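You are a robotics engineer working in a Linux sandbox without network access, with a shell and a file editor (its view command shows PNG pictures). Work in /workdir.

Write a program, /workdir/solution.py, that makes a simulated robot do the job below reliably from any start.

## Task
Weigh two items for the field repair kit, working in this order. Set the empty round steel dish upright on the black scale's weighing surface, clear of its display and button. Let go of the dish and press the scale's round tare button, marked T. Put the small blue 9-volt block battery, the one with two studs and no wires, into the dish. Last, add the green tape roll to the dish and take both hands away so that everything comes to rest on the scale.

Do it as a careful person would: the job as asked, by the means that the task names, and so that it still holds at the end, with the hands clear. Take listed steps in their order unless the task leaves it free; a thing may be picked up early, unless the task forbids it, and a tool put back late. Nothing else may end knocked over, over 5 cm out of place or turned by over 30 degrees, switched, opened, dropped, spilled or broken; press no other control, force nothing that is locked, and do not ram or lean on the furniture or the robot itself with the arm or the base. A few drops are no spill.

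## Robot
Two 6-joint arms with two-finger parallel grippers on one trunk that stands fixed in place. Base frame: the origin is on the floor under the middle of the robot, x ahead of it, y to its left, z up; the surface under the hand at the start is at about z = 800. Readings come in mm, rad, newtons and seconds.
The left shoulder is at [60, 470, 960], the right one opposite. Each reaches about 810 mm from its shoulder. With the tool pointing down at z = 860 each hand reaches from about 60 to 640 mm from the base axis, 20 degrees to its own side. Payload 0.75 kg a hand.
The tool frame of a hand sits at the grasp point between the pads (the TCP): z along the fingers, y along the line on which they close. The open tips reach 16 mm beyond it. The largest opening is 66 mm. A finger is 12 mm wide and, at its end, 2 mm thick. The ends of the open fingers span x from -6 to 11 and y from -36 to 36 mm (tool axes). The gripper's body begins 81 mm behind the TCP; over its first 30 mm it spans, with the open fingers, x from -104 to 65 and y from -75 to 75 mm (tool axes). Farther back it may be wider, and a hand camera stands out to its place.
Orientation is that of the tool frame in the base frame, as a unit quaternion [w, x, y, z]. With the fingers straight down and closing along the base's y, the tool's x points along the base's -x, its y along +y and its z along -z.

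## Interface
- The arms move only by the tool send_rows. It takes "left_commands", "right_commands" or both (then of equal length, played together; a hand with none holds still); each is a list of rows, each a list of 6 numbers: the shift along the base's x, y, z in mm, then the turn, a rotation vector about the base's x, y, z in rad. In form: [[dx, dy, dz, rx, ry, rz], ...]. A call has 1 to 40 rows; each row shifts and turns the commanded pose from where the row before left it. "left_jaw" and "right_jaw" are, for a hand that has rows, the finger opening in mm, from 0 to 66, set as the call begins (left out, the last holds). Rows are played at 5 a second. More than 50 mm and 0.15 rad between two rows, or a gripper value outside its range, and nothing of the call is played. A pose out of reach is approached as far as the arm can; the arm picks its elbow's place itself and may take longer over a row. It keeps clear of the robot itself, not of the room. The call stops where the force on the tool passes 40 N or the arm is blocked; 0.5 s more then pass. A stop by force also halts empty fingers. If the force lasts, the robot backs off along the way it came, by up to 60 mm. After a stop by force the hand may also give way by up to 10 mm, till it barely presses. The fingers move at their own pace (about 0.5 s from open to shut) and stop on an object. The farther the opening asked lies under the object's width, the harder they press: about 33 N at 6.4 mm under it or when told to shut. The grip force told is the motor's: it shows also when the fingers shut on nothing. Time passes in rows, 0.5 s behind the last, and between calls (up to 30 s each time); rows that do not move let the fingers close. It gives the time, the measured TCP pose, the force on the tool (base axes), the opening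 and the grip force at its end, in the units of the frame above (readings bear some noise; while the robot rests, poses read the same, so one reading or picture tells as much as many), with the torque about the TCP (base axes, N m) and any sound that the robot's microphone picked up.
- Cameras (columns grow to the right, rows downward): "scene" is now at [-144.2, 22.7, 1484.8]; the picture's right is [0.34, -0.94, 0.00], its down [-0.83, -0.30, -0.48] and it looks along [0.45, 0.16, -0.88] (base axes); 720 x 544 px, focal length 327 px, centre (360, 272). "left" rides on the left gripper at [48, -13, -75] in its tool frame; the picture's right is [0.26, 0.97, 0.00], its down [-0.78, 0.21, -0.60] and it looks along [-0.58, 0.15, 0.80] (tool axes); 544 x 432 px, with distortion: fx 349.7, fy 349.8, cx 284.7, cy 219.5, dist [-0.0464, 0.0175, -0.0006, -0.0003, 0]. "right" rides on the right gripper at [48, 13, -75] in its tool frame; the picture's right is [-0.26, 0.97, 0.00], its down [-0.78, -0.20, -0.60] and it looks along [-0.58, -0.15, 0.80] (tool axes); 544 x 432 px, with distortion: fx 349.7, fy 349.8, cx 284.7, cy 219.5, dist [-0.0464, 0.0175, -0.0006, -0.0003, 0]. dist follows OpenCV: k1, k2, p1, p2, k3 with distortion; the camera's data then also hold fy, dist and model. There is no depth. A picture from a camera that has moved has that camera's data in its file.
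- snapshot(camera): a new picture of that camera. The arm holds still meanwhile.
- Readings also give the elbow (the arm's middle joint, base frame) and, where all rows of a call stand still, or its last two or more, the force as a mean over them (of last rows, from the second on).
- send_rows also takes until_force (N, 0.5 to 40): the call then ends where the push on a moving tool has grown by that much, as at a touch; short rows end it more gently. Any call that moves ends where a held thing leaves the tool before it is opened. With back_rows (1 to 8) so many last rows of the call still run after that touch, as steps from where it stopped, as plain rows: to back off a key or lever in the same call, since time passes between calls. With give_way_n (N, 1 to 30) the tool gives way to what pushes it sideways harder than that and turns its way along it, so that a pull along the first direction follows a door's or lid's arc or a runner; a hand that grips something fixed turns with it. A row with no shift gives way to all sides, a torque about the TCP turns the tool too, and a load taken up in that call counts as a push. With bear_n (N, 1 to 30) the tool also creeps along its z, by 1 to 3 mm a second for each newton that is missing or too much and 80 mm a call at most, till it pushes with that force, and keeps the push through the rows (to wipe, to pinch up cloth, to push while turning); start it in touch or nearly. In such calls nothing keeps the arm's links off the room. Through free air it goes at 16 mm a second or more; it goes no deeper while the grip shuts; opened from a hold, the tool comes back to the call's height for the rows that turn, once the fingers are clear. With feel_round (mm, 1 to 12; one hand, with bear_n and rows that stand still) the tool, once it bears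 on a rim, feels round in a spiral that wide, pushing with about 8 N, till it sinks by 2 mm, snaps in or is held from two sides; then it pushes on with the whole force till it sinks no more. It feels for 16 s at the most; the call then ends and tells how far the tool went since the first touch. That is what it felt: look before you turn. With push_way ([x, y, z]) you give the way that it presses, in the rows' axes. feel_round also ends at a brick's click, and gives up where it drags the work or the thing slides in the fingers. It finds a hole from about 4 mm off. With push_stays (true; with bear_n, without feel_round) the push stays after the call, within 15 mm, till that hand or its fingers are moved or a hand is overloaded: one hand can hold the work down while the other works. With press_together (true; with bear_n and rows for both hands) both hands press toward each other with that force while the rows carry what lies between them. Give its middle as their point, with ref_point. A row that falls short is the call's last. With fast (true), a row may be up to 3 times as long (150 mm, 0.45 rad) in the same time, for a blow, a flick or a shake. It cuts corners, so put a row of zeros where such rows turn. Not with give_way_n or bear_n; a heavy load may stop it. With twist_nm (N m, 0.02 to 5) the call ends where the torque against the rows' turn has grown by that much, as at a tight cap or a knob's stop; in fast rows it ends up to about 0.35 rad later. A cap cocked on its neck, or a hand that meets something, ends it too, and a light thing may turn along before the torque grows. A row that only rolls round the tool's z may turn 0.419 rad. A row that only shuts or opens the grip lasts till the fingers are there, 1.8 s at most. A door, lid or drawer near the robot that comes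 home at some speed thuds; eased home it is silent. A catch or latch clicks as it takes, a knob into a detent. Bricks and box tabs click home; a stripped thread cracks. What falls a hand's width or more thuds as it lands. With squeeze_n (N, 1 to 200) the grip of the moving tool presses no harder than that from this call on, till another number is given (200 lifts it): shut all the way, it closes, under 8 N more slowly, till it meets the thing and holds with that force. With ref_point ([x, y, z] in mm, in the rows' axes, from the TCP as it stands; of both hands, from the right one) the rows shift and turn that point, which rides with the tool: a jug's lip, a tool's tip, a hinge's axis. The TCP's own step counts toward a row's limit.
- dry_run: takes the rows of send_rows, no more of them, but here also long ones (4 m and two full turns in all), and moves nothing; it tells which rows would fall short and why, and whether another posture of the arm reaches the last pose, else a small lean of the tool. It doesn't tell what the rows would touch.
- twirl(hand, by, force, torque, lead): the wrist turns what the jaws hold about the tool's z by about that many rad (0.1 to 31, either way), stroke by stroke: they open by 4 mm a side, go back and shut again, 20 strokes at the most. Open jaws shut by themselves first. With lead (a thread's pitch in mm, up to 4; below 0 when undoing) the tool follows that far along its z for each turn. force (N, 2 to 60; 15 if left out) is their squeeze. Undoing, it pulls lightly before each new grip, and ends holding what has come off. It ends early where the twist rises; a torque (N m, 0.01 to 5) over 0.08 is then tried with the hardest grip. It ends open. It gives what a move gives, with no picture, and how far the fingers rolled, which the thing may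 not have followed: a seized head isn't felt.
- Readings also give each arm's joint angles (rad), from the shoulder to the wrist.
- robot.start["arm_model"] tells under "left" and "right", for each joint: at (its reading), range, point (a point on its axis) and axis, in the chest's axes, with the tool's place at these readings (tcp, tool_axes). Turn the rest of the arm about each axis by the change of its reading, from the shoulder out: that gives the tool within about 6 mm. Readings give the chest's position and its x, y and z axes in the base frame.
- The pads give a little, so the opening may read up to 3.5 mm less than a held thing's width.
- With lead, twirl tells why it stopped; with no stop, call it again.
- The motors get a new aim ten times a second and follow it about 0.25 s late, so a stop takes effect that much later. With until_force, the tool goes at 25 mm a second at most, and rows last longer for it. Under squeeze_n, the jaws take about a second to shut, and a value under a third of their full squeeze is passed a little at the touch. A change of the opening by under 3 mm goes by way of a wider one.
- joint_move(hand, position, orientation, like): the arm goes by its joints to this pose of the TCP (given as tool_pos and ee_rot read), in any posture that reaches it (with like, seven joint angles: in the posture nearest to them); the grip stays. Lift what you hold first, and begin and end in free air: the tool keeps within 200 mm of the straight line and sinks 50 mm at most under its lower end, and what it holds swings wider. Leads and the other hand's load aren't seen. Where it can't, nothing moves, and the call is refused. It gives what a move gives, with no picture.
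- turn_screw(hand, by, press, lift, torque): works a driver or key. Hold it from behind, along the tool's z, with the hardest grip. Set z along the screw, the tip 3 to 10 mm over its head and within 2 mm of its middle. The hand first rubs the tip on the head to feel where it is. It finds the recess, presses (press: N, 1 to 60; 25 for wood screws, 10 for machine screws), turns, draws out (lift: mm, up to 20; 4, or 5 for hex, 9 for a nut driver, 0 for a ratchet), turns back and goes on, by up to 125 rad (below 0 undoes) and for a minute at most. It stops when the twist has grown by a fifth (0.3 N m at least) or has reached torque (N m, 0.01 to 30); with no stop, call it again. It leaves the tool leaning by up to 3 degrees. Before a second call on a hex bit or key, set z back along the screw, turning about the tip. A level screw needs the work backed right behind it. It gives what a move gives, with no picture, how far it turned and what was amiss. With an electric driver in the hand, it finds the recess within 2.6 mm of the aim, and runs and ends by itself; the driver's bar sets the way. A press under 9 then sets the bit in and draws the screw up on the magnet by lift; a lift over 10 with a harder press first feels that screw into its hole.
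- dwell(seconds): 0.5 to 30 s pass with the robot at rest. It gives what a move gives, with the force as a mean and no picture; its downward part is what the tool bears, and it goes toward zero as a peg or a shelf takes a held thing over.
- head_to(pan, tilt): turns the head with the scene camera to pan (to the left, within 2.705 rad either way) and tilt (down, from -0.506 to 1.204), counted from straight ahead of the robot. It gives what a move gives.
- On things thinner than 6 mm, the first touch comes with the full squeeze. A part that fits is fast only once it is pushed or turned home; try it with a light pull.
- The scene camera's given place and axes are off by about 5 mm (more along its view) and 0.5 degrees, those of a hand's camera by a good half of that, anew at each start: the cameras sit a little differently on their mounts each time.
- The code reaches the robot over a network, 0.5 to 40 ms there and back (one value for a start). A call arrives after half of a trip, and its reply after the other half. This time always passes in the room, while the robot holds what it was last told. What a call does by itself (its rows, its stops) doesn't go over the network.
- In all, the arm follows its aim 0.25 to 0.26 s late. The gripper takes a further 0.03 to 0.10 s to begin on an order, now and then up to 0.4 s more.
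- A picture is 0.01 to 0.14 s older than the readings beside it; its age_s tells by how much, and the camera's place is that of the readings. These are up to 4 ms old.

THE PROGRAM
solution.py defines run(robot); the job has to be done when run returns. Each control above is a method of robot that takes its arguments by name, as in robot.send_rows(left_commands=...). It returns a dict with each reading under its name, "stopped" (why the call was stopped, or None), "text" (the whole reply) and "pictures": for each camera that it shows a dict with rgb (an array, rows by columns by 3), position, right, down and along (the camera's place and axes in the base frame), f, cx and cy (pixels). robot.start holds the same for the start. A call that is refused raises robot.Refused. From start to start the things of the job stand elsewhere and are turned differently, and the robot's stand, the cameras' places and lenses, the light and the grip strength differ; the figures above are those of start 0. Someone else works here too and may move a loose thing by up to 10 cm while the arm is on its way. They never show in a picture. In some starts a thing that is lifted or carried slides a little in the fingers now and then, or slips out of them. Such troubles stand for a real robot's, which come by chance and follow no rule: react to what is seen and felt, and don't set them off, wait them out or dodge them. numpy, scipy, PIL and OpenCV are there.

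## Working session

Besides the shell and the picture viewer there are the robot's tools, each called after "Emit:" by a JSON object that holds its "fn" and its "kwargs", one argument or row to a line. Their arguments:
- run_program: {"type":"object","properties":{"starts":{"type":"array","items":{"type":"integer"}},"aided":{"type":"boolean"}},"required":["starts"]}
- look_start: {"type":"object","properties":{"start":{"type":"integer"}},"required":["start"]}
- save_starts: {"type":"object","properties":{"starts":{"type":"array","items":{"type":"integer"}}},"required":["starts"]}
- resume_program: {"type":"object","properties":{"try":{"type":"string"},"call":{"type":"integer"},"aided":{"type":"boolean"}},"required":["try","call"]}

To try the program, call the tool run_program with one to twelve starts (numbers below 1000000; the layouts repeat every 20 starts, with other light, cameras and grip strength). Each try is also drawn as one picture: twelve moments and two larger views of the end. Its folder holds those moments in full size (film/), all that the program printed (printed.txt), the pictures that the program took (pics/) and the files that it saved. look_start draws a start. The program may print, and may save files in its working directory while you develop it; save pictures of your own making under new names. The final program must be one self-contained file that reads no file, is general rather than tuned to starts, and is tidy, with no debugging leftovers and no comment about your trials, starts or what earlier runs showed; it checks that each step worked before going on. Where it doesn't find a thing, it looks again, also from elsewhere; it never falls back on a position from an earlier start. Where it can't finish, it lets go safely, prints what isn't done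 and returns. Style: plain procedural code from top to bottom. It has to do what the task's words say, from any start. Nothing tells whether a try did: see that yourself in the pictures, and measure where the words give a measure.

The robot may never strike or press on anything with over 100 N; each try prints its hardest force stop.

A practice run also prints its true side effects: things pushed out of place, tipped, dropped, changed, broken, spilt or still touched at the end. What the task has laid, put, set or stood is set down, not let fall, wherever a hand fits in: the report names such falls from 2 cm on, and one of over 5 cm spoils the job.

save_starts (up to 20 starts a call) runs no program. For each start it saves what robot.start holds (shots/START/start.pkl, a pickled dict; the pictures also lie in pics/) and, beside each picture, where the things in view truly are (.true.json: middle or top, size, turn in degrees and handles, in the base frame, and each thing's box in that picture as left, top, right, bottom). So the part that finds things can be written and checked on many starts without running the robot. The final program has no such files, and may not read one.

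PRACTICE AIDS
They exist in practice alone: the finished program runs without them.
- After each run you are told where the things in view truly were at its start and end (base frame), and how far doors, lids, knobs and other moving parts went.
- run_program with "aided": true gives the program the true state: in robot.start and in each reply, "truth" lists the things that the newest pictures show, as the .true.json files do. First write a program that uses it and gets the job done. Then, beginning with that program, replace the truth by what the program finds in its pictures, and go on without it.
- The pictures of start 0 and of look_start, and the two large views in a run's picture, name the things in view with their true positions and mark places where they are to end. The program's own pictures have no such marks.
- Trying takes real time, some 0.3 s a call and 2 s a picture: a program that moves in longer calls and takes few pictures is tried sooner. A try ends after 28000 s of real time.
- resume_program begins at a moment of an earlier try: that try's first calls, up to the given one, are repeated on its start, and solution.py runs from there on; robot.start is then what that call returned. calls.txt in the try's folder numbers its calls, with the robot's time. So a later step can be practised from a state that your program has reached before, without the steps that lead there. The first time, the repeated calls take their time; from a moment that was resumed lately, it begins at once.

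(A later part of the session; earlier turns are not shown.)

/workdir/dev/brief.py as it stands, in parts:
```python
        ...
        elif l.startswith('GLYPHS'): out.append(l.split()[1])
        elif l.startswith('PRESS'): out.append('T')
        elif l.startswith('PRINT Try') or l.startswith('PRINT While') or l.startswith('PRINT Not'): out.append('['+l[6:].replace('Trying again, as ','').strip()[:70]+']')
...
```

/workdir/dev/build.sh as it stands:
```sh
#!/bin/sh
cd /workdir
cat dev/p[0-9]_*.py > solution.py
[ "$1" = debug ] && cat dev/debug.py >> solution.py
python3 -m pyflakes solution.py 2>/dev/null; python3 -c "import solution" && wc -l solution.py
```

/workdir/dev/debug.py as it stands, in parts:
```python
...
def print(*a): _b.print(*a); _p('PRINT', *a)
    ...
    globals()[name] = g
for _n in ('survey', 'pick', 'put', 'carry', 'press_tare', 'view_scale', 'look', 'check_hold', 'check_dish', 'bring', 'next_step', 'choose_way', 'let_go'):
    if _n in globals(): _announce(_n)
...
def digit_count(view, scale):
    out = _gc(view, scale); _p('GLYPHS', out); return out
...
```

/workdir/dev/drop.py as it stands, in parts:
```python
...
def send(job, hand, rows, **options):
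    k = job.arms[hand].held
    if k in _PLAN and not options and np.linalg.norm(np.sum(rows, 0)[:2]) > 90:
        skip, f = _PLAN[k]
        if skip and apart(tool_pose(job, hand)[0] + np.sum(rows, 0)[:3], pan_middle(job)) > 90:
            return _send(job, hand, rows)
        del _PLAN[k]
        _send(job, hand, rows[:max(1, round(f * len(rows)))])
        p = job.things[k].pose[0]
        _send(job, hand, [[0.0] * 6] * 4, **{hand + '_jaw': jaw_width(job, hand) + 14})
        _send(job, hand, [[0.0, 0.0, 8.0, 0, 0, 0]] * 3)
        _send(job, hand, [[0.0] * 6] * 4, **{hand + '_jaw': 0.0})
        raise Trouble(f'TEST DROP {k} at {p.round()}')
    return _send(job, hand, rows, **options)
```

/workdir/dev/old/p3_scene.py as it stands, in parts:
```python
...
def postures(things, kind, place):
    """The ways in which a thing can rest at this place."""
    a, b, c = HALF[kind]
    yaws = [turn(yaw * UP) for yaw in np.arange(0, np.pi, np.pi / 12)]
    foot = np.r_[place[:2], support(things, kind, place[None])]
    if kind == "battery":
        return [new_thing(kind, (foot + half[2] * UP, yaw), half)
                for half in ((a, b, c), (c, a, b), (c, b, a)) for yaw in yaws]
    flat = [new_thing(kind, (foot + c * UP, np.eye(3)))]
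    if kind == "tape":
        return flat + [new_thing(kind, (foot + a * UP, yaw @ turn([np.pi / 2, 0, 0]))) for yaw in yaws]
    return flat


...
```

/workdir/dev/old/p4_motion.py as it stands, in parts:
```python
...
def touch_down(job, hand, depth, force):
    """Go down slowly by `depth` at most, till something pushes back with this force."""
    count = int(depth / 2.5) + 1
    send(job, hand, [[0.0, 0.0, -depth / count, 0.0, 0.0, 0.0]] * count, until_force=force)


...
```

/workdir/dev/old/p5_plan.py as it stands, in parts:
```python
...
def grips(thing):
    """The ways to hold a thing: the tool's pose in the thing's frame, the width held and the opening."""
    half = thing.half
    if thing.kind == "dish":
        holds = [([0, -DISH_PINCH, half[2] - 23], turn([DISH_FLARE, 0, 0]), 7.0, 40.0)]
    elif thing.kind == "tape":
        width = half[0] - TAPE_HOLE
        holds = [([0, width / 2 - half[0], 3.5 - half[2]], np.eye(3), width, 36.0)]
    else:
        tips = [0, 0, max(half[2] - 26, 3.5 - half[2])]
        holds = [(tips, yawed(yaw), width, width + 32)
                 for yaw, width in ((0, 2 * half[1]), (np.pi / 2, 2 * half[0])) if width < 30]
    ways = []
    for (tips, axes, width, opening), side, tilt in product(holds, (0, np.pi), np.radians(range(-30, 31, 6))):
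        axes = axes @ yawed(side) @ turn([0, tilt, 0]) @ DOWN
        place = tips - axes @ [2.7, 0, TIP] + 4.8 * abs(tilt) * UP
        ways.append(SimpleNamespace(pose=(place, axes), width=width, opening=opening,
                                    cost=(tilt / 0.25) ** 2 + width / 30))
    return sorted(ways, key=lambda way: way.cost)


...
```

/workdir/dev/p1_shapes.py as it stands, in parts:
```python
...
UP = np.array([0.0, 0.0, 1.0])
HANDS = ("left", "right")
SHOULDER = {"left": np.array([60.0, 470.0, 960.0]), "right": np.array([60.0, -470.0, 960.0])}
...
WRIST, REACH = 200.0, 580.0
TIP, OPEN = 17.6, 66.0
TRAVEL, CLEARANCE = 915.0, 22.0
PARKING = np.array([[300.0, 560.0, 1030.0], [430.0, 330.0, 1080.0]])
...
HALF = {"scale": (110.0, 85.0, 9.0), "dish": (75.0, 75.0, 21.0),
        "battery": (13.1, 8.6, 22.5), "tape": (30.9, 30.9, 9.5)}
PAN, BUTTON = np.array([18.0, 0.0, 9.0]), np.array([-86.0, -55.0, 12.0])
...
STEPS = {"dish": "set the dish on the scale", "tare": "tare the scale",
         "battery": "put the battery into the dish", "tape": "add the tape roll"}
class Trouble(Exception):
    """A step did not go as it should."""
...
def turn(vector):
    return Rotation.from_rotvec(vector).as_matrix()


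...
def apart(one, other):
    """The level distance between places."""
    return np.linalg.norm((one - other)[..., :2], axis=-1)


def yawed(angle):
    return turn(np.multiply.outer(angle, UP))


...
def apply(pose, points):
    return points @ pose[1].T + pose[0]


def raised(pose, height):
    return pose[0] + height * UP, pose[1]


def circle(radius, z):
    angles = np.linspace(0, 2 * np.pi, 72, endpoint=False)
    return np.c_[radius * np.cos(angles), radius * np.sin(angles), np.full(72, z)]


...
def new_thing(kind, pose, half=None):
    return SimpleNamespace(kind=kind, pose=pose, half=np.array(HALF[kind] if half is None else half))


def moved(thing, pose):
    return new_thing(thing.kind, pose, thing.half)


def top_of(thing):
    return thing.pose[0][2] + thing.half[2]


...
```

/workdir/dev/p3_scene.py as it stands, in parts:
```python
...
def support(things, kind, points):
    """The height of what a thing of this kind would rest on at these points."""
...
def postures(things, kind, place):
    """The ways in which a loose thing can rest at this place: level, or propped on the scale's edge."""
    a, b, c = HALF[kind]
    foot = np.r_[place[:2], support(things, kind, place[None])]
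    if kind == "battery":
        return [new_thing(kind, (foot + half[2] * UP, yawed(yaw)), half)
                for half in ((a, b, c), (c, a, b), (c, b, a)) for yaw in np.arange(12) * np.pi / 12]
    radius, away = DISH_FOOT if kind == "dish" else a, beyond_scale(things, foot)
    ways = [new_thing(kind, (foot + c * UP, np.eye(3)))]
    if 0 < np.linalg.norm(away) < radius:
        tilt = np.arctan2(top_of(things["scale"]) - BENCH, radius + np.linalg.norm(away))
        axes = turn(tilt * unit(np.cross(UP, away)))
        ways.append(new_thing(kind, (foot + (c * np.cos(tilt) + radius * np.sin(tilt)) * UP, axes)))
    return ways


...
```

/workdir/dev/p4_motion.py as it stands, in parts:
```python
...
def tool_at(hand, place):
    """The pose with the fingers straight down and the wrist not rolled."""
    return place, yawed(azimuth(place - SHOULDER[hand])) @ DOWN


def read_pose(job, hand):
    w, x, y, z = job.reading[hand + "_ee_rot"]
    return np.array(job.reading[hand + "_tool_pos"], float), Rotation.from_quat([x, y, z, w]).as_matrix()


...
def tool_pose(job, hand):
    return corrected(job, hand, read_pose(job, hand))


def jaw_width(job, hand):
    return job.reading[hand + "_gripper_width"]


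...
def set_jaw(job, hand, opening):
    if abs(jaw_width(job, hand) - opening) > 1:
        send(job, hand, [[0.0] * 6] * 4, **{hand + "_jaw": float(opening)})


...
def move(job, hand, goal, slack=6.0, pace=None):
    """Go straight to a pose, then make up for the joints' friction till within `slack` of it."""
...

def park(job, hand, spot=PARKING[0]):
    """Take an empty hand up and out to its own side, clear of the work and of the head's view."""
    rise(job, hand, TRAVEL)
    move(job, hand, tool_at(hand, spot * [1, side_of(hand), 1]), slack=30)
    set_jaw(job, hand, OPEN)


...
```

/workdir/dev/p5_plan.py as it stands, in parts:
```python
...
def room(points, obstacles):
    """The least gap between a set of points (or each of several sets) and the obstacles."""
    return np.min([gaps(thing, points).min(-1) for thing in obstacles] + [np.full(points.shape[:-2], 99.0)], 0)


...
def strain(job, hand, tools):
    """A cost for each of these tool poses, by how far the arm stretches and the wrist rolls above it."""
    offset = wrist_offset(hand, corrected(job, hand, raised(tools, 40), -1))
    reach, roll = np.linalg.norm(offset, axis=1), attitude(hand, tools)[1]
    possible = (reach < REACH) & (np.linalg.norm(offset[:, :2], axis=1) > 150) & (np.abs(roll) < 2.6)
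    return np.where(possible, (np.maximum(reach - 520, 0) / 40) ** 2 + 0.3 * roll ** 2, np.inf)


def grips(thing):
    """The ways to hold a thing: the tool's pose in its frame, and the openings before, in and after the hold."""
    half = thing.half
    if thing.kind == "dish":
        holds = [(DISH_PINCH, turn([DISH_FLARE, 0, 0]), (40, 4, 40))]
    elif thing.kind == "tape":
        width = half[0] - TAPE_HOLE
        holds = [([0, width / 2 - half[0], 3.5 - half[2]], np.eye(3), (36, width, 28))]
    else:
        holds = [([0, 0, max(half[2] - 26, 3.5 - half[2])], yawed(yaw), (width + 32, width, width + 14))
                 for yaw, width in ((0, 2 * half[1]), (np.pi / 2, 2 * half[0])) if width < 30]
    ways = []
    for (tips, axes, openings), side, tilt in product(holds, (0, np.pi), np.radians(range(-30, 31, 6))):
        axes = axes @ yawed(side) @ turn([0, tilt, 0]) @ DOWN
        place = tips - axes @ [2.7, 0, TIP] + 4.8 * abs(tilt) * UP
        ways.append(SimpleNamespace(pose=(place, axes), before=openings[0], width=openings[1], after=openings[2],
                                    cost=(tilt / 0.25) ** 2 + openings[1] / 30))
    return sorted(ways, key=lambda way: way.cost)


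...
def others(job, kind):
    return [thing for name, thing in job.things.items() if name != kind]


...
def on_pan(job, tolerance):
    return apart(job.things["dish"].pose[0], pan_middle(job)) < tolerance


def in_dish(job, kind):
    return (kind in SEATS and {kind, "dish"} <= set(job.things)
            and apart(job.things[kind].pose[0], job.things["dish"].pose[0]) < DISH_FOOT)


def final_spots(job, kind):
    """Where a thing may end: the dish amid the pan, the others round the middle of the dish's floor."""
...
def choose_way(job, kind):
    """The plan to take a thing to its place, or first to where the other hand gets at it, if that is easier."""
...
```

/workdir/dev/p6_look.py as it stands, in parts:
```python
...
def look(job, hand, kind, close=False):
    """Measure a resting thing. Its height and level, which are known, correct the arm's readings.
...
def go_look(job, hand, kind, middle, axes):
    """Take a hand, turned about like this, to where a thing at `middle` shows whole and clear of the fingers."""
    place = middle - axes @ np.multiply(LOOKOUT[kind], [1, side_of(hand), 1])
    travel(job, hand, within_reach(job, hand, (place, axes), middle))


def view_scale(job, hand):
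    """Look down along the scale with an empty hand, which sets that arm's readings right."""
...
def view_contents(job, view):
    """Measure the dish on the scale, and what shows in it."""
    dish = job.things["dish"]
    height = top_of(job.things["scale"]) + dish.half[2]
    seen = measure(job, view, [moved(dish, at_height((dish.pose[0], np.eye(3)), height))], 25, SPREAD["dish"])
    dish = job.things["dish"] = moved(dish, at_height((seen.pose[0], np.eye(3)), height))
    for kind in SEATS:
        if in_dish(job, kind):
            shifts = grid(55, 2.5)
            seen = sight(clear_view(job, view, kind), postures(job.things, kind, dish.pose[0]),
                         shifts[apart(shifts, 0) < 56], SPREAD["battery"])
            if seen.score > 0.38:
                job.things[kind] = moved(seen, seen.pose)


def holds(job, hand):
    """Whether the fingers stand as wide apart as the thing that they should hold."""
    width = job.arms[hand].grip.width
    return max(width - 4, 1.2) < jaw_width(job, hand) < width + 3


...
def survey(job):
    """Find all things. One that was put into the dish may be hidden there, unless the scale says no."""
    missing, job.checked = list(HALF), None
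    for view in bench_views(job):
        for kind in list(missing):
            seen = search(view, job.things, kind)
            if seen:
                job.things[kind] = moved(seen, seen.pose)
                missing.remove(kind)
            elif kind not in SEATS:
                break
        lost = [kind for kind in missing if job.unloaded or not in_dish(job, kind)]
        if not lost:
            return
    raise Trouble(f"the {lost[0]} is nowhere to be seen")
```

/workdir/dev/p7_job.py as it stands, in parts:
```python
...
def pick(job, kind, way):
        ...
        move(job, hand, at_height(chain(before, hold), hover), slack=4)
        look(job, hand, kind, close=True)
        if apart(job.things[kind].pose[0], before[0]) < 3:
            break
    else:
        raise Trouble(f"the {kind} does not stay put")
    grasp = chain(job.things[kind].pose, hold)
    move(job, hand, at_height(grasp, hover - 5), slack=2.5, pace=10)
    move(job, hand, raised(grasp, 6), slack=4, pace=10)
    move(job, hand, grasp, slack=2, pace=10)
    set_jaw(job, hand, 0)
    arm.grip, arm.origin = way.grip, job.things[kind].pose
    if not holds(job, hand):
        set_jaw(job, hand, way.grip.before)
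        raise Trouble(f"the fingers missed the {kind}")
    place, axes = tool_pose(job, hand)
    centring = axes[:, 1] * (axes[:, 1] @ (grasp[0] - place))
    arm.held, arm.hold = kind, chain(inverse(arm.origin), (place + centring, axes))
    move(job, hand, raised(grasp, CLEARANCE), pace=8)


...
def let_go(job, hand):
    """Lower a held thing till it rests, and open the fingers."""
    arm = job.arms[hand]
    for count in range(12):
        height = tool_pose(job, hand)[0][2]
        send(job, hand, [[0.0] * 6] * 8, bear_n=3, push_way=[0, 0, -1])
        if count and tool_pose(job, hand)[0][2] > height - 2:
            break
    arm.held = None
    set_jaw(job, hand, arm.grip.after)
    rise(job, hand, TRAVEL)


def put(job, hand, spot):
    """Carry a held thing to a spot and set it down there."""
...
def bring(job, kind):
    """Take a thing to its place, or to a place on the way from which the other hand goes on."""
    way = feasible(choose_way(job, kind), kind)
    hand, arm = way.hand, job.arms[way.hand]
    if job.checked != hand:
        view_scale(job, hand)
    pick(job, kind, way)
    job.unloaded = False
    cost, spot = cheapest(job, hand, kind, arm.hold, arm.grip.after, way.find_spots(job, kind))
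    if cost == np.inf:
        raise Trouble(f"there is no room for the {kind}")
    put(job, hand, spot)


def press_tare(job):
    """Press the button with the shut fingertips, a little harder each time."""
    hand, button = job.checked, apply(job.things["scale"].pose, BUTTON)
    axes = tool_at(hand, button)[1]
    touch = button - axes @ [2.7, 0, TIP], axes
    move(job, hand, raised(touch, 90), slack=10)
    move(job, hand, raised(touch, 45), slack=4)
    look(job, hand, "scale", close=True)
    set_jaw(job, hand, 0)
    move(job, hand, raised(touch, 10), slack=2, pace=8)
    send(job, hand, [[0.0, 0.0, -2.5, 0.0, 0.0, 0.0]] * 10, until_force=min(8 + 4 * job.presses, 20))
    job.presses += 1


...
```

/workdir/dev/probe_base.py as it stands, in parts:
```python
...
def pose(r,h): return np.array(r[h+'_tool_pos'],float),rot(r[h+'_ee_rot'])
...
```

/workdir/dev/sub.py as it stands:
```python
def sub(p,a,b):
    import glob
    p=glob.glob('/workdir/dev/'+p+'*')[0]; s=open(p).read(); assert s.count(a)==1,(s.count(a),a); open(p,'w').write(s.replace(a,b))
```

View /tmp/a.png

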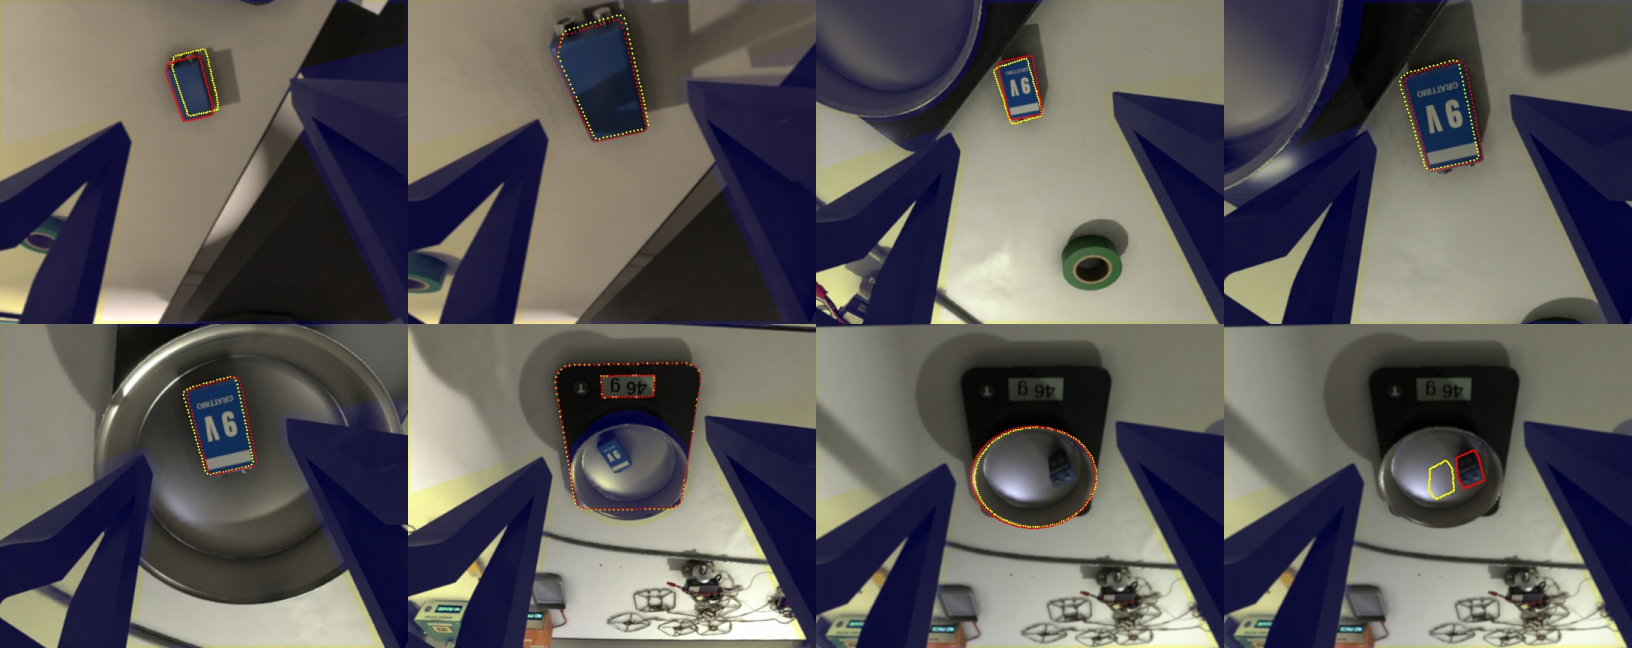

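```bash
cd /workdir; cat > /tmp/e.py <<'E'
exec(open('dev/sub.py').read())
sub('p1_','''    return thing.pose[0][2] + thing.half[2]
''','''    return thing.pose[0][2] + np.abs(thing.pose[1][2]) @ thing.half


def on_edge(thing):
    return thing.pose[1][2, 2] < 0.5
''')
sub('p3_','''rest at this place: level, or propped on the scale's edge."""''','''rest at this place: on any side, or propped on the scale."""''')
sub('p3_','''    if 0 < np.linalg.norm(away) < radius:
''','''    if kind == "tape":
        ways += [new_thing(kind, (foot + a * UP, axes @ turn([np.pi / 2, 0, 0]))) for axes in headings]
    if 0 < np.linalg.norm(away) < radius:
''')
sub('p3_','''    foot = np.r_[place[:2], support(things, kind, place[None])]
''','''    foot, headings = np.r_[place[:2], support(things, kind, place[None])], yawed(np.arange(12) * np.pi / 12)
''')
sub('p3_','''        return [new_thing(kind, (foot + half[2] * UP, yawed(yaw)), half)
                for half in ((a, b, c), (c, a, b), (c, b, a)) for yaw in np.arange(12) * np.pi / 12]
''','''        return [new_thing(kind, (foot + half[2] * UP, axes), half)
                for half in ((a, b, c), (c, a, b), (c, b, a)) for axes in headings]
''')
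sub('p5_','''    possible = (reach < REACH) & (np.linalg.norm(offset[:, :2], axis=1) > 150) & (np.abs(roll) < 2.6)
''','''    possible = (reach < REACH) & (apart(offset, 0) > 150) & (np.abs(roll) < 2.6) & (tools[1][:, 2, 2] < -0.65)
''')
sub('p5_','(40, 4, 40)','(40, 3, 40)')
sub('p5_','''        holds = [([0, 0, max(half[2] - 26, 3.5 - half[2])], yawed(yaw), (width + 32, width, width + 14))
                 for yaw, width in ((0, 2 * half[1]), (np.pi / 2, 2 * half[0])) if width < 30]
''','''        tips = [0, 0, max(half[2] - 26, 3.5 - half[2])]
        holds = [(tips, yawed(yaw), (min(width + play, OPEN), width, width + 14))
                 for yaw, width in ((0, 2 * half[1]), (np.pi / 2, 2 * half[0])) for play in (32, 16)]
''')
sub('p5_','''    for (tips, axes, openings), side, tilt in product(holds, (0, np.pi), np.radians(range(-30, 31, 6))):
''','''    for (tips, axes, (before, width, after)), side, tilt in product(holds, (0, np.pi), np.radians(range(-30, 31, 6))):
''')
sub('p5_','''        ways.append(SimpleNamespace(pose=(place, axes), before=openings[0], width=openings[1], after=openings[2],
                                    cost=(tilt / 0.25) ** 2 + openings[1] / 30))
''','''        cost = (tilt / 0.25) ** 2 + width / 30 + max(22 + width - before, 0) / 2
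        ways.append(SimpleNamespace(pose=(place, axes), before=before, width=width, after=after, cost=cost))
''')
sub('p6_','''    """Measure the dish on the scale, and what shows in it."""
    dish = job.things["dish"]
''','''    """Measure the dish on the scale, and name the things that show in it."""
    dish, contents = job.things["dish"], []
''')
sub('p6_','''            if seen.score > 0.38:
                job.things[kind] = moved(seen, seen.pose)
''','''            if seen.score > 0.38:
                job.things[kind] = moved(seen, seen.pose)
                contents.append(kind)
    return contents
''')
sub('p6_','''    """Whether the fingers stand as wide apart as the thing that they should hold."""
    width = job.arms[hand].grip.width
    return max(width - 4, 1.2) < jaw_width(job, hand) < width + 3
''','''    """Whether the fingers come to rest as wide apart as the thing that they should hold."""
    width = job.arms[hand].grip.width
    if jaw_width(job, hand) >= width + 4:
        send(job, hand, STILL * 3)
    return max(width - 4, SHUT) < jaw_width(job, hand) < width + 4
''')
sub('p6_','''    """Find all things. One that was put into the dish may be hidden there, unless the scale says no."""''','''    """Find all things. One that was put into the dish may be hidden there, unless it is in doubt."""''')
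sub('p6_','if job.unloaded or not in_dish(job, kind)]','if kind in job.in_doubt or not in_dish(job, kind)]')
sub('p1_','TIP, OPEN = 17.6, 66.0\n','TIP, OPEN, SHUT = 17.6, 66.0, 1.2\nSTILL = [[0.0] * 6]\n')
sub('p4_','send(job, hand, [[0.0] * 6] * 4, **','send(job, hand, STILL * 4, **')
sub('p4_','''def park(job''','''def touch_down(job, hand):
    """Lower a hand gently till it, or what it holds, rests on something."""
    for count in range(12):
        height = tool_pose(job, hand)[0][2]
        send(job, hand, STILL * 8, bear_n=3, push_way=[0, 0, -1])
        if count and tool_pose(job, hand)[0][2] > height - 2:
            return


def park(job''')
sub('p4_','''def read_pose(''','''def nearest_hand(place):
    return min(HANDS, key=lambda hand: apart(place, SHOULDER[hand]))


def read_pose(''')
sub('p7_','''    move(job, hand, raised(grasp, 6), slack=4, pace=10)
    move(job, hand, grasp, slack=2, pace=10)
    set_jaw(job, hand, 0)
''','''    if kind == "battery" and job.things[kind].half[2] < HALF[kind][2]:
        move(job, hand, raised(grasp, 12), slack=3, pace=10)
        touch_down(job, hand)
        send(job, hand, [[0.0, 0.0, 6.0, 0.0, 0.0, 0.0]])
    else:
        move(job, hand, raised(grasp, 6), slack=4, pace=10)
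        move(job, hand, grasp, slack=2, pace=10)
    set_jaw(job, hand, 0)
''')
sub('p7_','''    move(job, hand, raised(grasp, CLEARANCE), pace=8)
''','''    job.unsettled.add(kind)
    move(job, hand, raised((place, grasp[1]), CLEARANCE), pace=8)
''')
sub('p7_','''    for count in range(12):
        height = tool_pose(job, hand)[0][2]
        send(job, hand, [[0.0] * 6] * 8, bear_n=3, push_way=[0, 0, -1])
        if count and tool_pose(job, hand)[0][2] > height - 2:
            break
    arm.held = None
''','''    touch_down(job, hand)
    if holds(job, hand):
        job.unsettled.discard(arm.held)
    arm.held = None
''')
sub('p7_','''    job.unloaded = False
''','''    job.in_doubt.discard(kind)
''')
s=open('dev/p7_job.py').read()
a=s.index('def press_tare'); 
s=s[:a]+'''def pointing_at(hand, point):
    """The pose with the shut fingertips at this point."""
    axes = tool_at(hand, point)[1]
    return point - axes @ [2.7, 0, TIP], axes


def lay_flat(job):
    """Tip the tape roll, when it has come to stand on its edge, over to the side with more room."""
    hand = nearest_hand(job.things["tape"].pose[0])
    view_scale(job, hand)
    go_look(job, hand, "tape", *tool_at(hand, job.things["tape"].pose[0]))
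    look(job, hand, "tape")
    if on_edge(job.things["tape"]):
        middle, axes = job.things["tape"].pose
        way = max(axes[:, 2], -axes[:, 2], key=lambda way: room(middle + 45 * way + circle(32, -20), others(job, "tape")))
        behind, beyond = (pointing_at(hand, middle + 20 * UP + step * way) for step in (-35, 20))
        set_jaw(job, hand, 0)
        move(job, hand, raised(behind, 40))
        move(job, hand, behind, slack=4, pace=10)
        move(job, hand, beyond, pace=8)


def press_tare(job):
    """Press the button with the shut fingertips, a little harder each time."""
    hand = job.checked
    touch = pointing_at(hand, apply(job.things["scale"].pose, BUTTON))
    move(job, hand, raised(touch, 90), slack=10)
    move(job, hand, raised(touch, 45), slack=4)
    look(job, hand, "scale", close=True)
    set_jaw(job, hand, 0)
    move(job, hand, raised(touch, 10), slack=2, pace=8)
    send(job, hand, [[0.0, 0.0, -2.5, 0.0, 0.0, 0.0]] * 10, until_force=min(8 + 4 * job.presses, 20))
    job.presses += 1


def needs_resetting(job, kind):
    """Whether a thing at its place should be set down anew, as it fell there or leaves the tape no room."""
    in_the_way = kind == "battery" and not in_dish(job, "tape") and final_spots(job, "tape").costs.min() > 6
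    return (kind in job.unsettled or in_the_way) and job.tries[kind] < 6 and choose_way(job, kind).cost < np.inf


def next_step(job):
    """Look at how things stand, and name the first step that is not done, or None."""
    survey(job)
    if not on_pan(job, 30):
        return "dish"
    view = view_scale(job, nearest_hand(apply(job.things["scale"].pose, BUTTON)))
    contents, zero = view_contents(job, view), digit_count(view, job.things["scale"]) == 1
    if not on_pan(job, 18 if job.tared else 10) or needs_resetting(job, "dish"):
        return "dish"
    job.tared = job.tared or (job.presses > 0 and zero)
    if not job.tared:
        return "tare"
    for kind, sure in (("battery", not zero), ("tape", "tape" in contents)):
        if in_dish(job, kind) and not sure:
            job.in_doubt.add(kind)
            raise Trouble(f"the {kind} does not seem to be in the dish")
        if not in_dish(job, kind) or needs_resetting(job, kind):
            return kind
    return None


def recover(job):
    """After trouble, put back a thing that is still held, or else set it down where it is."""
    for hand, arm in job.arms.items():
        if not arm.held:
            continue
        try:
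            send(job, hand, STILL * 3)
            if jaw_width(job, hand) > SHUT:
                put(job, hand, arm.origin)
        except Trouble as trouble:
            print(f"While putting the {arm.held} back: {trouble}")
        if arm.held and jaw_width(job, hand) > SHUT:
            let_go(job, hand)
        arm.held = None


def run(robot):
    arms = {hand: SimpleNamespace(shift=np.zeros(3), twist=np.zeros(3), mount=None, mount_quality=0.0,
                                  held=None, hold=None, grip=None, origin=None) for hand in HANDS}
    job = SimpleNamespace(robot=robot, reading=robot.start, arms=arms, things={}, scene=None, checked=None,
                          presses=0, tared=False, unsettled=set(), in_doubt=set(), tries=dict.fromkeys(STEPS, 0))
    step = "dish"
    while step and job.tries[step] < 10:
        try:
            recover(job)
            step = next_step(job)
            if step == "tare":
                press_tare(job)
            elif step == "tape" and on_edge(job.things["tape"]):
                lay_flat(job)
            elif step:
                bring(job, step)
        except Trouble as trouble:
            print(f"Trying again, as {trouble}.")
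        if step:
            job.tries[step] += 1
    try:
        recover(job)
        for hand in HANDS:
            park(job, hand)
    except Trouble as trouble:
        print(f"The hands are not clear, as {trouble}.")
    if step:
        print("Not done:", "; ".join(list(STEPS.values())[list(STEPS).index(step):]))
'''
open('dev/p7_job.py','w').write(s)
E
python3 /tmp/e.py; sed -i "s/'choose_way', 'let_go')/'choose_way', 'let_go', 'lay_flat')/" dev/debug.py; sed -i "s/        elif l.startswith('PRESS'): out.append('T')/        elif l.startswith('PRESS'): out.append('T')\n        elif l.startswith('LAY_'): out.append('FLAT')/" dev/brief.py; dev/build.sh debug; grep -n 'Trying\|^ *#.*jaw.: 0.0' runs/013_start6/debug.txt | cut -c1-60 | tail -8;  grep -n -B1 'TEST DROP b' runs/013_start{0,5,13}/debug.txt | cut -c1-90
```

```text
1244 solution.py
354:  #216 t310.1 r n4 d[0. 0. 0.] got[-0.2  0.3 -0.1] p[348
367:  #226 t321.8 r n4 d[0. 0. 0.] got[0.1 0.4 1.4] p[381.7,
368:PRINT Trying again, as TEST DROP tape at [416.  46. 916.
397:PRINT Trying again, as the tape is not where it was.
424:PRINT Trying again, as the tape is not where it was.
451:PRINT Trying again, as the tape is not where it was.
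478:PRINT Trying again, as the tape is not where it was.
505:PRINT Trying again, as the tape is not where it was.
runs/013_start0/debug.txt-136-  #87 t129.3 l n4 d[0. 0. 0.] got[ 0.8 -0.7  1.5] p[350.3, 2
runs/013_start0/debug.txt:137:PRINT Trying again, as TEST DROP battery at [352. 250. 879.]
--
runs/013_start5/debug.txt-289-  #184 t260.0 l n4 d[0. 0. 0.] got[ 0.4 -0.2  1.4] p[335.6, 
runs/013_start5/debug.txt:290:PRINT Trying again, as TEST DROP battery at [331. 249. 857.]
--
runs/013_start13/debug.txt-293-  #184 t256.2 r n4 d[0. 0. 0.] got[0.8 0.2 2. ] p[325.5, -1
runs/013_start13/debug.txt:294:PRINT Trying again, as TEST DROP battery at [ 327. -118.  9
```

Emit:
{"fn": "resume_program", "kwargs": {
  "try": "013_start0",
  "call": 87,
  "aided": true
}}

```text
start 0: the program ran to its end; ended at 398 s after 172 calls; force stops 0; side effects: none; picture: runs/014_start0/film.png
truly, at the start (base frame, mm): parts dish middle [390.0, 131.0, 821.0], turned 83.0 degrees; parts scale pan top [398.0, -100.0, 818.0], turned -90.0 degrees; parts scale tare button middle [294.0, -155.0, 819.0], slid to -0.0 (shut 0.0, open 2.0); block battery middle [377.0, 374.0, 824.0], turned 22.0 degrees; insulating tape middle [388.0, 293.0, 809.0], turned 179.0 degrees; parts scale middle [380.0, -100.0, 809.0], turned -90.0 degrees; red battery plug middle [658.0, -9.0, 846.0], turned 162.0 degrees; black shrink sleeve middle [645.0, 530.0, 802.0], turned 10.0 degrees; black pack lead middle [674.0, 47.0, 851.0]; red pack lead middle [675.0, 47.0, 852.0]; purple battery pack middle [669.0, 54.0, 843.0], turned -88.0 degrees; red encoder power wire middle [738.0, 303.0, 814.0]; clear balance plug middle [666.0, 126.0, 848.0], turned -151.0 degrees; black encoder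 power wire middle [741.0, 308.0, 812.0]; motor phase socket middle [748.0, 295.0, 822.0], turned 118.0 degrees; axle carrier middle [676.0, 57.0, 823.0], turned -89.0 degrees
truly, at the end (base frame, mm): parts dish middle [393.0, -101.0, 839.0], turned 125.0 degrees; parts scale pan top [398.0, -100.0, 818.0], turned -90.0 degrees; parts scale tare button middle [294.0, -155.0, 819.0], slid to -0.0 (shut 0.0, open 2.0); block battery middle [410.0, -69.0, 845.0], turned 177.0 degrees; insulating tape middle [378.0, -122.0, 841.0], turned 71.0 degrees; bare spare frame middle [585.0, -554.0, 801.0], turned -70.0 degrees; bare spare frame middle [584.0, -680.0, 801.0], turned -20.0 degrees; flux brush middle [580.0, 650.0, 805.0], turned -10.0 degrees; purple pasted board middle [565.0, 765.0, 806.0], turned -98.0 degrees
truly, parts that move: parts scale tare button slides from 0 (shut) to 2 (open) mm: -0 at the start, -0 to 2 on the way, -0 at the end
END calls 172 cpu 55
```

Emit:
{"fn": "resume_program", "kwargs": {
  "try": "013_start5",
  "call": 184,
  "aided": true
}}

```text
start 5: the program ran to its end; ended at 526 s after 168 calls; force stops 0; side effects: none; picture: runs/015_start5/film.png
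truly, at the start (base frame, mm): parts dish middle [351.0, 44.0, 821.0], turned -15.0 degrees; parts scale pan top [398.0, -150.0, 818.0], turned -90.0 degrees; parts scale tare button middle [294.0, -205.0, 819.0], slid to -0.0 (shut 0.0, open 2.0); block battery middle [354.0, 343.0, 824.0], turned 56.0 degrees; insulating tape middle [435.0, 253.0, 809.0], turned -72.0 degrees; parts scale middle [380.0, -150.0, 809.0], turned -90.0 degrees; red battery plug middle [658.0, -59.0, 846.0], turned 162.0 degrees; black pack lead middle [674.0, -2.0, 851.0]; red pack lead middle [675.0, -2.0, 852.0]; purple battery pack middle [669.0, 5.0, 843.0], turned -88.0 degrees; black sleeved pack cable middle [654.0, 38.0, 834.0]; LED strip offcut middle [644.0, 38.0, 804.0]; axle carrier middle [676.0, 7.0, 823.0], turned -89.0 degrees; red balance lead middle [671.0, 50.0, 845.0]; sleeved voltage regulator middle [695.0, 5.0, 840.0], turned -90.0 degrees; clear balance plug middle [666.0, 76.0, 848.0], turned -151.0 degrees
truly, at the end (base frame, mm): parts dish middle [396.0, -139.0, 839.0], turned -66.0 degrees; parts scale pan top [398.0, -150.0, 818.0], turned -90.0 degrees; parts scale tare button middle [294.0, -205.0, 819.0], slid to -0.0 (shut 0.0, open 2.0); block battery middle [408.0, -110.0, 841.0], turned -30.0 degrees; insulating tape middle [380.0, -159.0, 841.0], turned -27.0 degrees; bare spare frame middle [585.0, -604.0, 801.0], turned -70.0 degrees; flux brush middle [579.0, 600.0, 805.0], turned -10.0 degrees; purple pasted board middle [565.0, 715.0, 806.0], turned -98.0 degrees; bare spare frame middle [584.0, -730.0, 801.0], turned -20.0 degrees; blue heat-proof board middle [575.0, 780.0, 802.0], turned -90.0 degrees; yellow spare pack middle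 [670.0, -465.0, 808.0], turned 0.0 degrees
truly, parts that move: parts scale tare button slides from 0 (shut) to 2 (open) mm: -0 at the start, -0 to 2 on the way, -0 at the end
END calls 168 cpu 57
```

Emit:
{"fn": "resume_program", "kwargs": {
  "try": "013_start13",
  "call": 184,
  "aided": true
}}

```text
start 13: the program ran to its end; ended at 486 s after 122 calls; force stops 0; side effects: none; picture: runs/016_start13/film.png
truly, at the start (base frame, mm): parts dish middle [302.0, -7.0, 821.0], turned -158.0 degrees; parts scale pan top [398.0, -200.0, 818.0], turned -90.0 degrees; parts scale tare button middle [294.0, -255.0, 819.0], slid to -0.0 (shut 0.0, open 2.0); block battery middle [251.0, 293.0, 824.0], turned 142.0 degrees; insulating tape middle [459.0, 85.0, 809.0], turned -69.0 degrees; parts scale middle [380.0, -200.0, 809.0], turned -90.0 degrees; clear balance plug middle [666.0, 26.0, 848.0], turned -151.0 degrees; black sleeved pack cable middle [654.0, -12.0, 834.0]; red balance lead middle [671.0, 0.0, 845.0]; LED strip offcut middle [644.0, -12.0, 804.0]; purple battery pack middle [669.0, -45.0, 843.0], turned -88.0 degrees; black pack lead middle [674.0, -52.0, 851.0]; red pack lead middle [675.0, -52.0, 852.0]; axle carrier middle [676.0, -43.0, 823.0], turned -89.0 degrees; red battery plug middle [658.0, -109.0, 846.0], turned 162.0 degrees; sleeved voltage regulator middle [695.0, -45.0, 840.0], turned -90.0 degrees
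truly, at the end (base frame, mm): parts dish middle [397.0, -212.0, 839.0], turned 165.0 degrees; parts scale pan top [398.0, -203.0, 818.0], turned -88.0 degrees; parts scale tare button middle [295.0, -261.0, 819.0], slid to -0.0 (shut 0.0, open 2.0); block battery middle [368.0, -229.0, 841.0], turned -65.0 degrees; insulating tape middle [459.0, 85.0, 809.0], turned -69.0 degrees; purple pasted board middle [565.0, 665.0, 806.0], turned -98.0 degrees; bare spare frame middle [585.0, -654.0, 801.0], turned -70.0 degrees; flux brush middle [579.0, 550.0, 805.0], turned -10.0 degrees; blue heat-proof board middle [575.0, 730.0, 802.0], turned -90.0 degrees; sponge middle [300.0, 900.0, 816.0]; green power board middle [575.0, 770.0, 809.0], turned -84.0 degrees; parts scale middle [380.0, -204.0, 809.0], turned -88.0 degrees; bare spare frame middle [584.0, -780.0, 801.0], turned -20.0 degrees; yellow spare pack middle [670.0, -515.0, 808.0], turned 0.0 degrees; flux remover spray middle [400.0, 970.0, 912.0], turned -70.0 degrees
truly, parts that move: parts scale tare button slides from 0 (shut) to 2 (open) mm: -0 at the start, -0 to 2 on the way, -0 at the end
Trying again, as the fingers missed the battery.
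Trying again, as the battery does not seem to be in the dish.
Trying again, as the battery does not seem to be in the dish.
Trying again, as the battery does not seem to be in the dish.
Trying again, as the battery does not seem to be in the dish.
Trying again, as the battery does not seem to be in the dish.
Trying again, as the battery does not seem to be in the dish.
Trying again, as the battery does not seem to be in the dish.
Trying again, as the battery does not seem to be in the dish.
Not done: put the battery into the dish; add the tape roll
END calls 122 cpu 79
```

Emit:
{"fn": "resume_program", "kwargs": {
  "try": "013_start6",
  "call": 226,
  "aided": true
}}

```text
start 6: the program ran to its end; ended at 490 s after 73 calls; force stops 0; side effects: none; picture: runs/017_start6/film.png
truly, at the start (base frame, mm): parts dish middle [428.0, 184.0, 821.0], turned 93.0 degrees; parts scale pan top [448.0, -50.0, 818.0], turned -90.0 degrees; parts scale tare button middle [344.0, -105.0, 819.0], slid to -0.0 (shut 0.0, open 2.0); block battery middle [314.0, 186.0, 824.0], turned -1.0 degrees; insulating tape middle [488.0, 409.0, 809.0], turned -59.0 degrees; parts scale middle [430.0, -50.0, 809.0], turned -90.0 degrees; red battery plug middle [708.0, 41.0, 846.0], turned 162.0 degrees; black pack lead middle [724.0, 97.0, 851.0]; red pack lead middle [725.0, 97.0, 852.0]; purple battery pack middle [719.0, 104.0, 843.0], turned -88.0 degrees; LED strip offcut middle [694.0, 138.0, 804.0]; axle carrier middle [726.0, 107.0, 823.0], turned -89.0 degrees; clear balance plug middle [716.0, 176.0, 848.0], turned -151.0 degrees; sleeved voltage regulator middle [745.0, 105.0, 840.0], turned -90.0 degrees
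truly, at the end (base frame, mm): parts dish middle [446.0, -55.0, 839.0], turned 121.0 degrees; parts scale pan top [448.0, -50.0, 818.0], turned -90.0 degrees; parts scale tare button middle [344.0, -105.0, 819.0], slid to -0.0 (shut 0.0, open 2.0); block battery middle [426.0, -22.0, 856.0], turned -61.0 degrees; insulating tape middle [448.0, 145.0, 831.0], turned 136.0 degrees; M3 screw middle [615.0, 586.0, 803.0], turned -160.0 degrees; bare spare frame middle [635.0, -504.0, 801.0], turned -70.0 degrees; bare spare frame middle [634.0, -630.0, 801.0], turned -20.0 degrees; M3 screw middle [649.0, 609.0, 803.0], turned -50.0 degrees
truly, parts that move: parts scale tare button slides from 0 (shut) to 2 (open) mm: -0 at the start, -0 to 2 on the way, -0 at the end
Trying again, as there is no way to grasp the battery and put it down.
Trying again, as there is no way to grasp the battery and put it down.
Trying again, as there is no way to grasp the battery and put it down.
Trying again, as there is no way to grasp the battery and put it down.
Trying again, as there is no way to grasp the battery and put it down.
Trying again, as there is no way to grasp the battery and put it down.
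Trying again, as there is no way to grasp the battery and put it down.
Trying again, as there is no way to grasp the battery and put it down.
Trying again, as there is no way to grasp the battery and put it down.
Trying again, as there is no way to grasp the battery and put it down.
Not done: put the battery into the dish; add the tape roll
END calls 73 cpu 59
```

```bash
cd /workdir; python3 dev/brief.py 014 015 016 017 | cut -c1-250; head -24 runs/017_start6/debug.txt | cut -c1-180; grep -n "" runs/016_start13/debug.txt | grep -m1 -B24 'missed' | cut -c1-180;  grep -n "" runs/016_start13/debug.txt | grep -m1 -B10 'not seem' | cut -c1-180
```

```text
014_start0 1 T 1 baL> 1 baR 2 taL> 2 taR 2 | sc0.98@1 di0.79@25 ba0.86@8 ta0.87@29 F31
015_start5 1 T 1 baL> ~-12/-10 1 baR 2 taL> 2 taR 2 | sc0.97@6 di0.58@13 ba0.62@12 ta0.81@29 F29
016_start13 2 T 1 baR [the fingers missed the battery.] 1 baR 1 [the battery does not seem to be in the dish.] 1 [the battery does not seem to be in the dish.] 1 [the battery does not seem to be in the dish.] 1 [the battery does not seem to be in the
017_start6 2 T 1 [there is no way to grasp the battery and put it down.] 1 [there is no way to grasp the battery and put it down.] 1 [there is no way to grasp the battery and put it down.] 1 [there is no way to grasp the battery and put it down.] 1 [
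NEXT_STEP
SURVEY
  #2 t326.6 r n18 d[ -81.3 -602.8   76.8] got[ -81.4 -599.   109.6] p[299.9, -556.2, 1062.8] F[-8.9, 3.7, -9.0] w0.0 g17.2   
  #3 t327.3 r n1 d[  0.1  -3.8 -32.8] got[  2.   -4.5 -27.9] p[301.9, -560.7, 1034.9] F[0.4, 1.2, 6.6] w0.0 g16.8   
  #4 t329.0 r n4 d[0. 0. 0.] got[-0.4  0.1 -2.4] p[301.5, -560.6, 1032.5] F[-3.1, 2.1, 3.8] w65.8 g0.0 {'right_jaw': 66.0}  
   scene sc[442 -45 808]s0.65 di[459 -46 839]e[13  9  0]s0.74 ba[ 733 -291  809]e[ 307 -269  -47]lyings0.68 ta[461 150 831]e[13  5  0]s0.58
VIEW_SCALE right
  #8 t339.8 r n15 d[ 17.  515.1  21.2] got[ 19.9 511.   14.7] p[321.4, -49.6, 1047.0] F[-13.3, -20.8, -9.5] w65.8 g0.0   
LOOK right scale
SEE 1 #9 right scale p[420.6 -44.  799.6] d[-21.6   1.   -8.9] r[1.1 1.5 1.3] half[110.  85.   9.] s0.77 q0.98 v0.72 true [430.0, -50.0, 809.0] tilt 0 err[-9.4  6.  -9.4]
   arm shift [15.2  6.   6.3] twist [-1.8  0.2 -1.3] mount [ 50.7  12.6 -71. ] 1.00
SEE 2 #9 right dish p[456.4 -49.4 843.3] d[-2.9 -3.   4.8] r[0.2 0.9 0. ] half[75. 75. 21.] s0.79 q0.93 v1.00 true [446.0, -55.0, 839.0] tilt 0 err[10.4  5.6  4.3]
GLYPHS 2
STEP tare t 339.8
PRESS_TARE
  #10 t342.2 r n6 d[  21.2  -54.3 -125.2] got[  18.3  -53.  -138.1] p[339.7, -102.6, 908.9] F[12.5, 16.4, -0.6] w65.8 g0.2   
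  #11 t342.9 r n1 d[ 2.9 -1.3 12.9] got[ 0.9 -0.7 11.8] p[340.6, -103.3, 920.7] F[13.5, 16.8, 0.3] w65.8 g0.1   
  #12 t343.8 r n2 d[  2.   -0.6 -43.9] got[  4.3   0.  -23.5] p[344.9, -103.3, 897.2] F[1.4, 2.0, 5.9] w65.8 g0.0   
  #13 t344.5 r n1 d[ -2.3  -0.6 -20.4] got[ -1.8  -2.2 -22.5] p[343.1, -105.5, 874.7] F[-1.4, -3.3, 3.7] w65.8 g0.0   
LOOK right scale
SEE 3 #14 right scale p[446.  -45.8 812.2] d[ 3.7 -0.7  3.7] r[-0.6  0.5 -1.4] half[110.  85.   9.] s0.61 q0.98 v0.41 true [430.0, -50.0, 809.0] tilt 0 err[16.   4.2  3.2]
   arm shift [12.2  3.9  1.2] twist [-1.9 -0.6  0.1] mount [ 50.7  12.6 -71. ] 1.00
  #15 t346.2 r n4 d[0. 0. 0.] got[ 0.5  0.7 -1.2] p[343.6, -104.8, 873.5] F[3.5, 3.7, 5.5] w0.0 g19.7 {'right_jaw': 0.0}  
  #16 t347.5 r n4 d[  2.    3.1 -26.6] got[  0.1   2.8 -25.9] p[343.7, -102.0, 847.6] F[-0.2, -1.6, 5.8] w0.0 g19.5   
48:  #27 t304.9 r n14 d[ 42.7  43.6 -39.7] got[ 43.   43.7 -44.1] p[336.7, -144.1, 900.0] F[2.2, 1.1, 5.7] w65.9 g0.1   
49:  #28 t306.4 r n4 d[0. 0. 0.] got[-0.4 -1.  -1.5] p[336.3, -145.1, 898.5] F[0.4, 0.8, 3.7] w49.7 g0.1 {'right_jaw': 49.2}  
50:  #29 t307.2 r n1 d[  0.1   0.9 -29.1] got[  0.4  -0.4 -26.9] p[336.7, -145.5, 871.6] F[1.9, 3.2, 4.7] w49.7 g0.0   
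51:LOOK right battery
52:SEE 7 #30 right battery p[ 353.3 -137.8  830.6] d[8.2 2.  0. ] r[-0.   0.  -3.2] half[22.5  8.6 13.1] s0.51 q0.64 v0.60 true [343.0, -138.0, 827.0] tilt 90 err[10.3  0.2  3.6]
53:   arm shift [ 1.  10.2  5.9] twist [-1.  -2.6 -0.2] mount [ 51.1  12.  -76.5] 1.00
54:  #31 t308.0 r n1 d[ 8.2  3.7 -2.2] got[ 4.7  2.6 -6.1] p[341.4, -142.9, 865.5] F[-8.6, -13.9, 1.0] w49.7 g0.0   
55:  #32 t308.8 r n1 d[3.5 1.1 3.9] got[4.5 2.3 3.9] p[345.9, -140.6, 869.4] F[-8.2, -14.3, -0.3] w49.7 g0.0   
56:LOOK right battery
57:SEE 8 #33 right battery p[ 353.  -136.7  830.6] d[-0.3  1.1  0. ] r[-0.   0.  -0.5] half[22.5  8.6 13.1] s0.53 q0.63 v0.64 true [343.0, -138.0, 827.0] tilt 90 err[10.   1.3  3.6
58:   arm shift [ 1.  10.2  5.9] twist [-1.  -2.6 -0.2] mount [ 51.1  12.  -76.5] 1.00
59:  #34 t309.6 r n1 d[-1.2 -0.  -5. ] got[ 0.7  1.3 -2.6] p[346.6, -139.3, 866.8] F[-2.2, -2.4, 5.4] w49.7 g0.1   
60:  #35 t310.4 r n1 d[-1.9 -1.3 -2.4] got[ 0.1 -0.1 -1.4] p[346.7, -139.4, 865.4] F[1.7, 3.1, 5.6] w49.7 g0.1   
61:  #36 t311.1 r n1 d[-2.  -1.2 -1. ] got[-2.4 -2.5 -4. ] p[344.3, -141.9, 861.4] F[3.1, 2.5, 3.2] w49.7 g0.0   
62:  #37 t311.8 r n1 d[0.4 1.3 3. ] got[-0.4 -0.4  0. ] p[343.9, -142.3, 861.4] F[-2.3, -5.2, -0.4] w49.7 g0.0   
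63:  #38 t312.5 r n1 d[0.8 1.7 3. ] got[0.  0.  2.2] p[343.9, -142.3, 863.6] F[-6.6, -11.9, -1.7] w49.7 g0.1   
64:  #39 t313.6 r n2 d[  0.8   1.7 -19.5] got[  1.    6.3 -13.8] p[344.9, -136.0, 849.8] F[1.0, 3.7, 5.6] w49.7 g0.0   
65:  #40 t314.3 r n1 d[-0.2 -4.6 -5.7] got[-1.4 -4.  -5.6] p[343.5, -140.0, 844.2] F[2.8, 3.9, 5.0] w49.7 g0.0   
66:  #41 t316.4 r n8 d[0. 0. 0.] got[-0.1  0.1 -9.2] p[343.4, -139.9, 835.0] F[-0.4, 2.8, 12.8] w50.1 g1.5 {'bear_n': 3, 'push_way': [0, 0, -1]}  
67:  #42 t318.6 r n8 d[0. 0. 0.] got[ 0.  -0.1  0. ] p[343.4, -140.0, 835.0] F[-0.5, -0.4, 8.9] w50.0 g0.8 {'bear_n': 3, 'push_way': [0, 0, -1]}  
68:  #43 t319.3 r n1 d[0. 0. 6.] got[-0.8 -0.6  0.1] p[342.6, -140.6, 835.1] F[-1.7, -0.9, 0.4] w49.8 g0.1   
69:  #44 t320.8 r n4 d[0. 0. 0.] got[ 0.  -0.1  0.1] p[342.6, -140.7, 835.2] F[-1.1, -0.3, 1.7] w25.5 g26.6 {'right_jaw': 0.0}  
70:  #45 t321.9 r n3 d[0. 0. 0.] got[ 0.  -0.1  0. ] p[342.6, -140.8, 835.2] F[-0.3, 0.0, 1.7] w25.5 g26.8   
71:  #46 t323.4 r n4 d[0. 0. 0.] got[ 0.  -0.1 -0.1] p[342.6, -140.9, 835.1] F[0.3, 0.0, 1.9] w49.5 g0.0 {'right_jaw': 49.2}  
72:PRINT Trying again, as the fingers missed the battery.
132:  #82 t382.9 r n4 d[0. 0. 0.] got[ 0.1 -0.9  0.7] p[304.4, -565.2, 1033.9] F[-3.8, 0.2, -2.4] w66.0 g0.1 {'right_jaw': 66.0}  
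133:   scene sc[ 383 -206  808]e[ 3 -2 -1]s0.61 di[ 401 -215  839]e[ 4 -3  0]s0.71 ba[ 374 -230  840]e[ 6 -1 -1]lyings0.79 ta[465  83 809]e[ 6 -2  0]s0.79
134:VIEW_SCALE right
135:  #85 t391.9 r n10 d[-43.7 348.2  13.4] got[-44.2 342.1  17.7] p[260.3, -223.1, 1051.7] F[-7.4, -9.9, -7.6] w66.0 g0.0   
136:LOOK right scale
137:SEE 14 #86 right scale p[ 382.5 -204.9  808.6] d[-0.5  0.8  0.1] r[ 0.1 -0.1  0.1] half[110.  85.   9.] s0.84 q1.00 v0.76 true [380.0, -204.0, 809.0] tilt 0 err[ 2.5 -0.9 -0.4]
138:   arm shift [-0.7  8.   6.1] twist [-1.1 -3.2 -0.4] mount [ 51.1  12.  -76.5] 1.00
139:SEE 15 #86 right dish p[ 398.3 -214.4  844.4] d[-2.7  0.8  5.9] r[ 0.1  0.4 -0. ] half[75. 75. 21.] s0.88 q0.96 v1.00 true [397.0, -212.0, 839.0] tilt 0 err[ 1.3 -2.4  5.4]
140:SEE 16 #86 right battery p[ 374.2 -230.8  839.6] d[-24.1 -16.4  -0. ] r[-0.  -0.  -4.3] half[22.5 13.1  8.6] s0.78 q0.91 v1.00 true [368.0, -229.0, 841.0] tilt 90 err[ 6.2 -1.8
141:GLYPHS 1
142:PRINT Trying again, as the battery does not seem to be in the dish.
```

```bash
cd /workdir; cat > dev/preset.sh <<'E'
#!/bin/sh
# preset.sh X Y Z : debug build that begins as if tared, with the battery last seen at X Y Z
cd /workdir; dev/build.sh debug
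cat >> solution.py <<F


_ns = next_step
def next_step(job):
    if not job.presses:
        job.presses, job.tared = 1, True
        job.things['battery'] = new_thing('battery', (np.array([$1, $2, $3], float), np.eye(3)))
    return _ns(job)
F
E
chmod +x dev/preset.sh; dev/preset.sh 438 -16 854
```

```text
1244 solution.py
```

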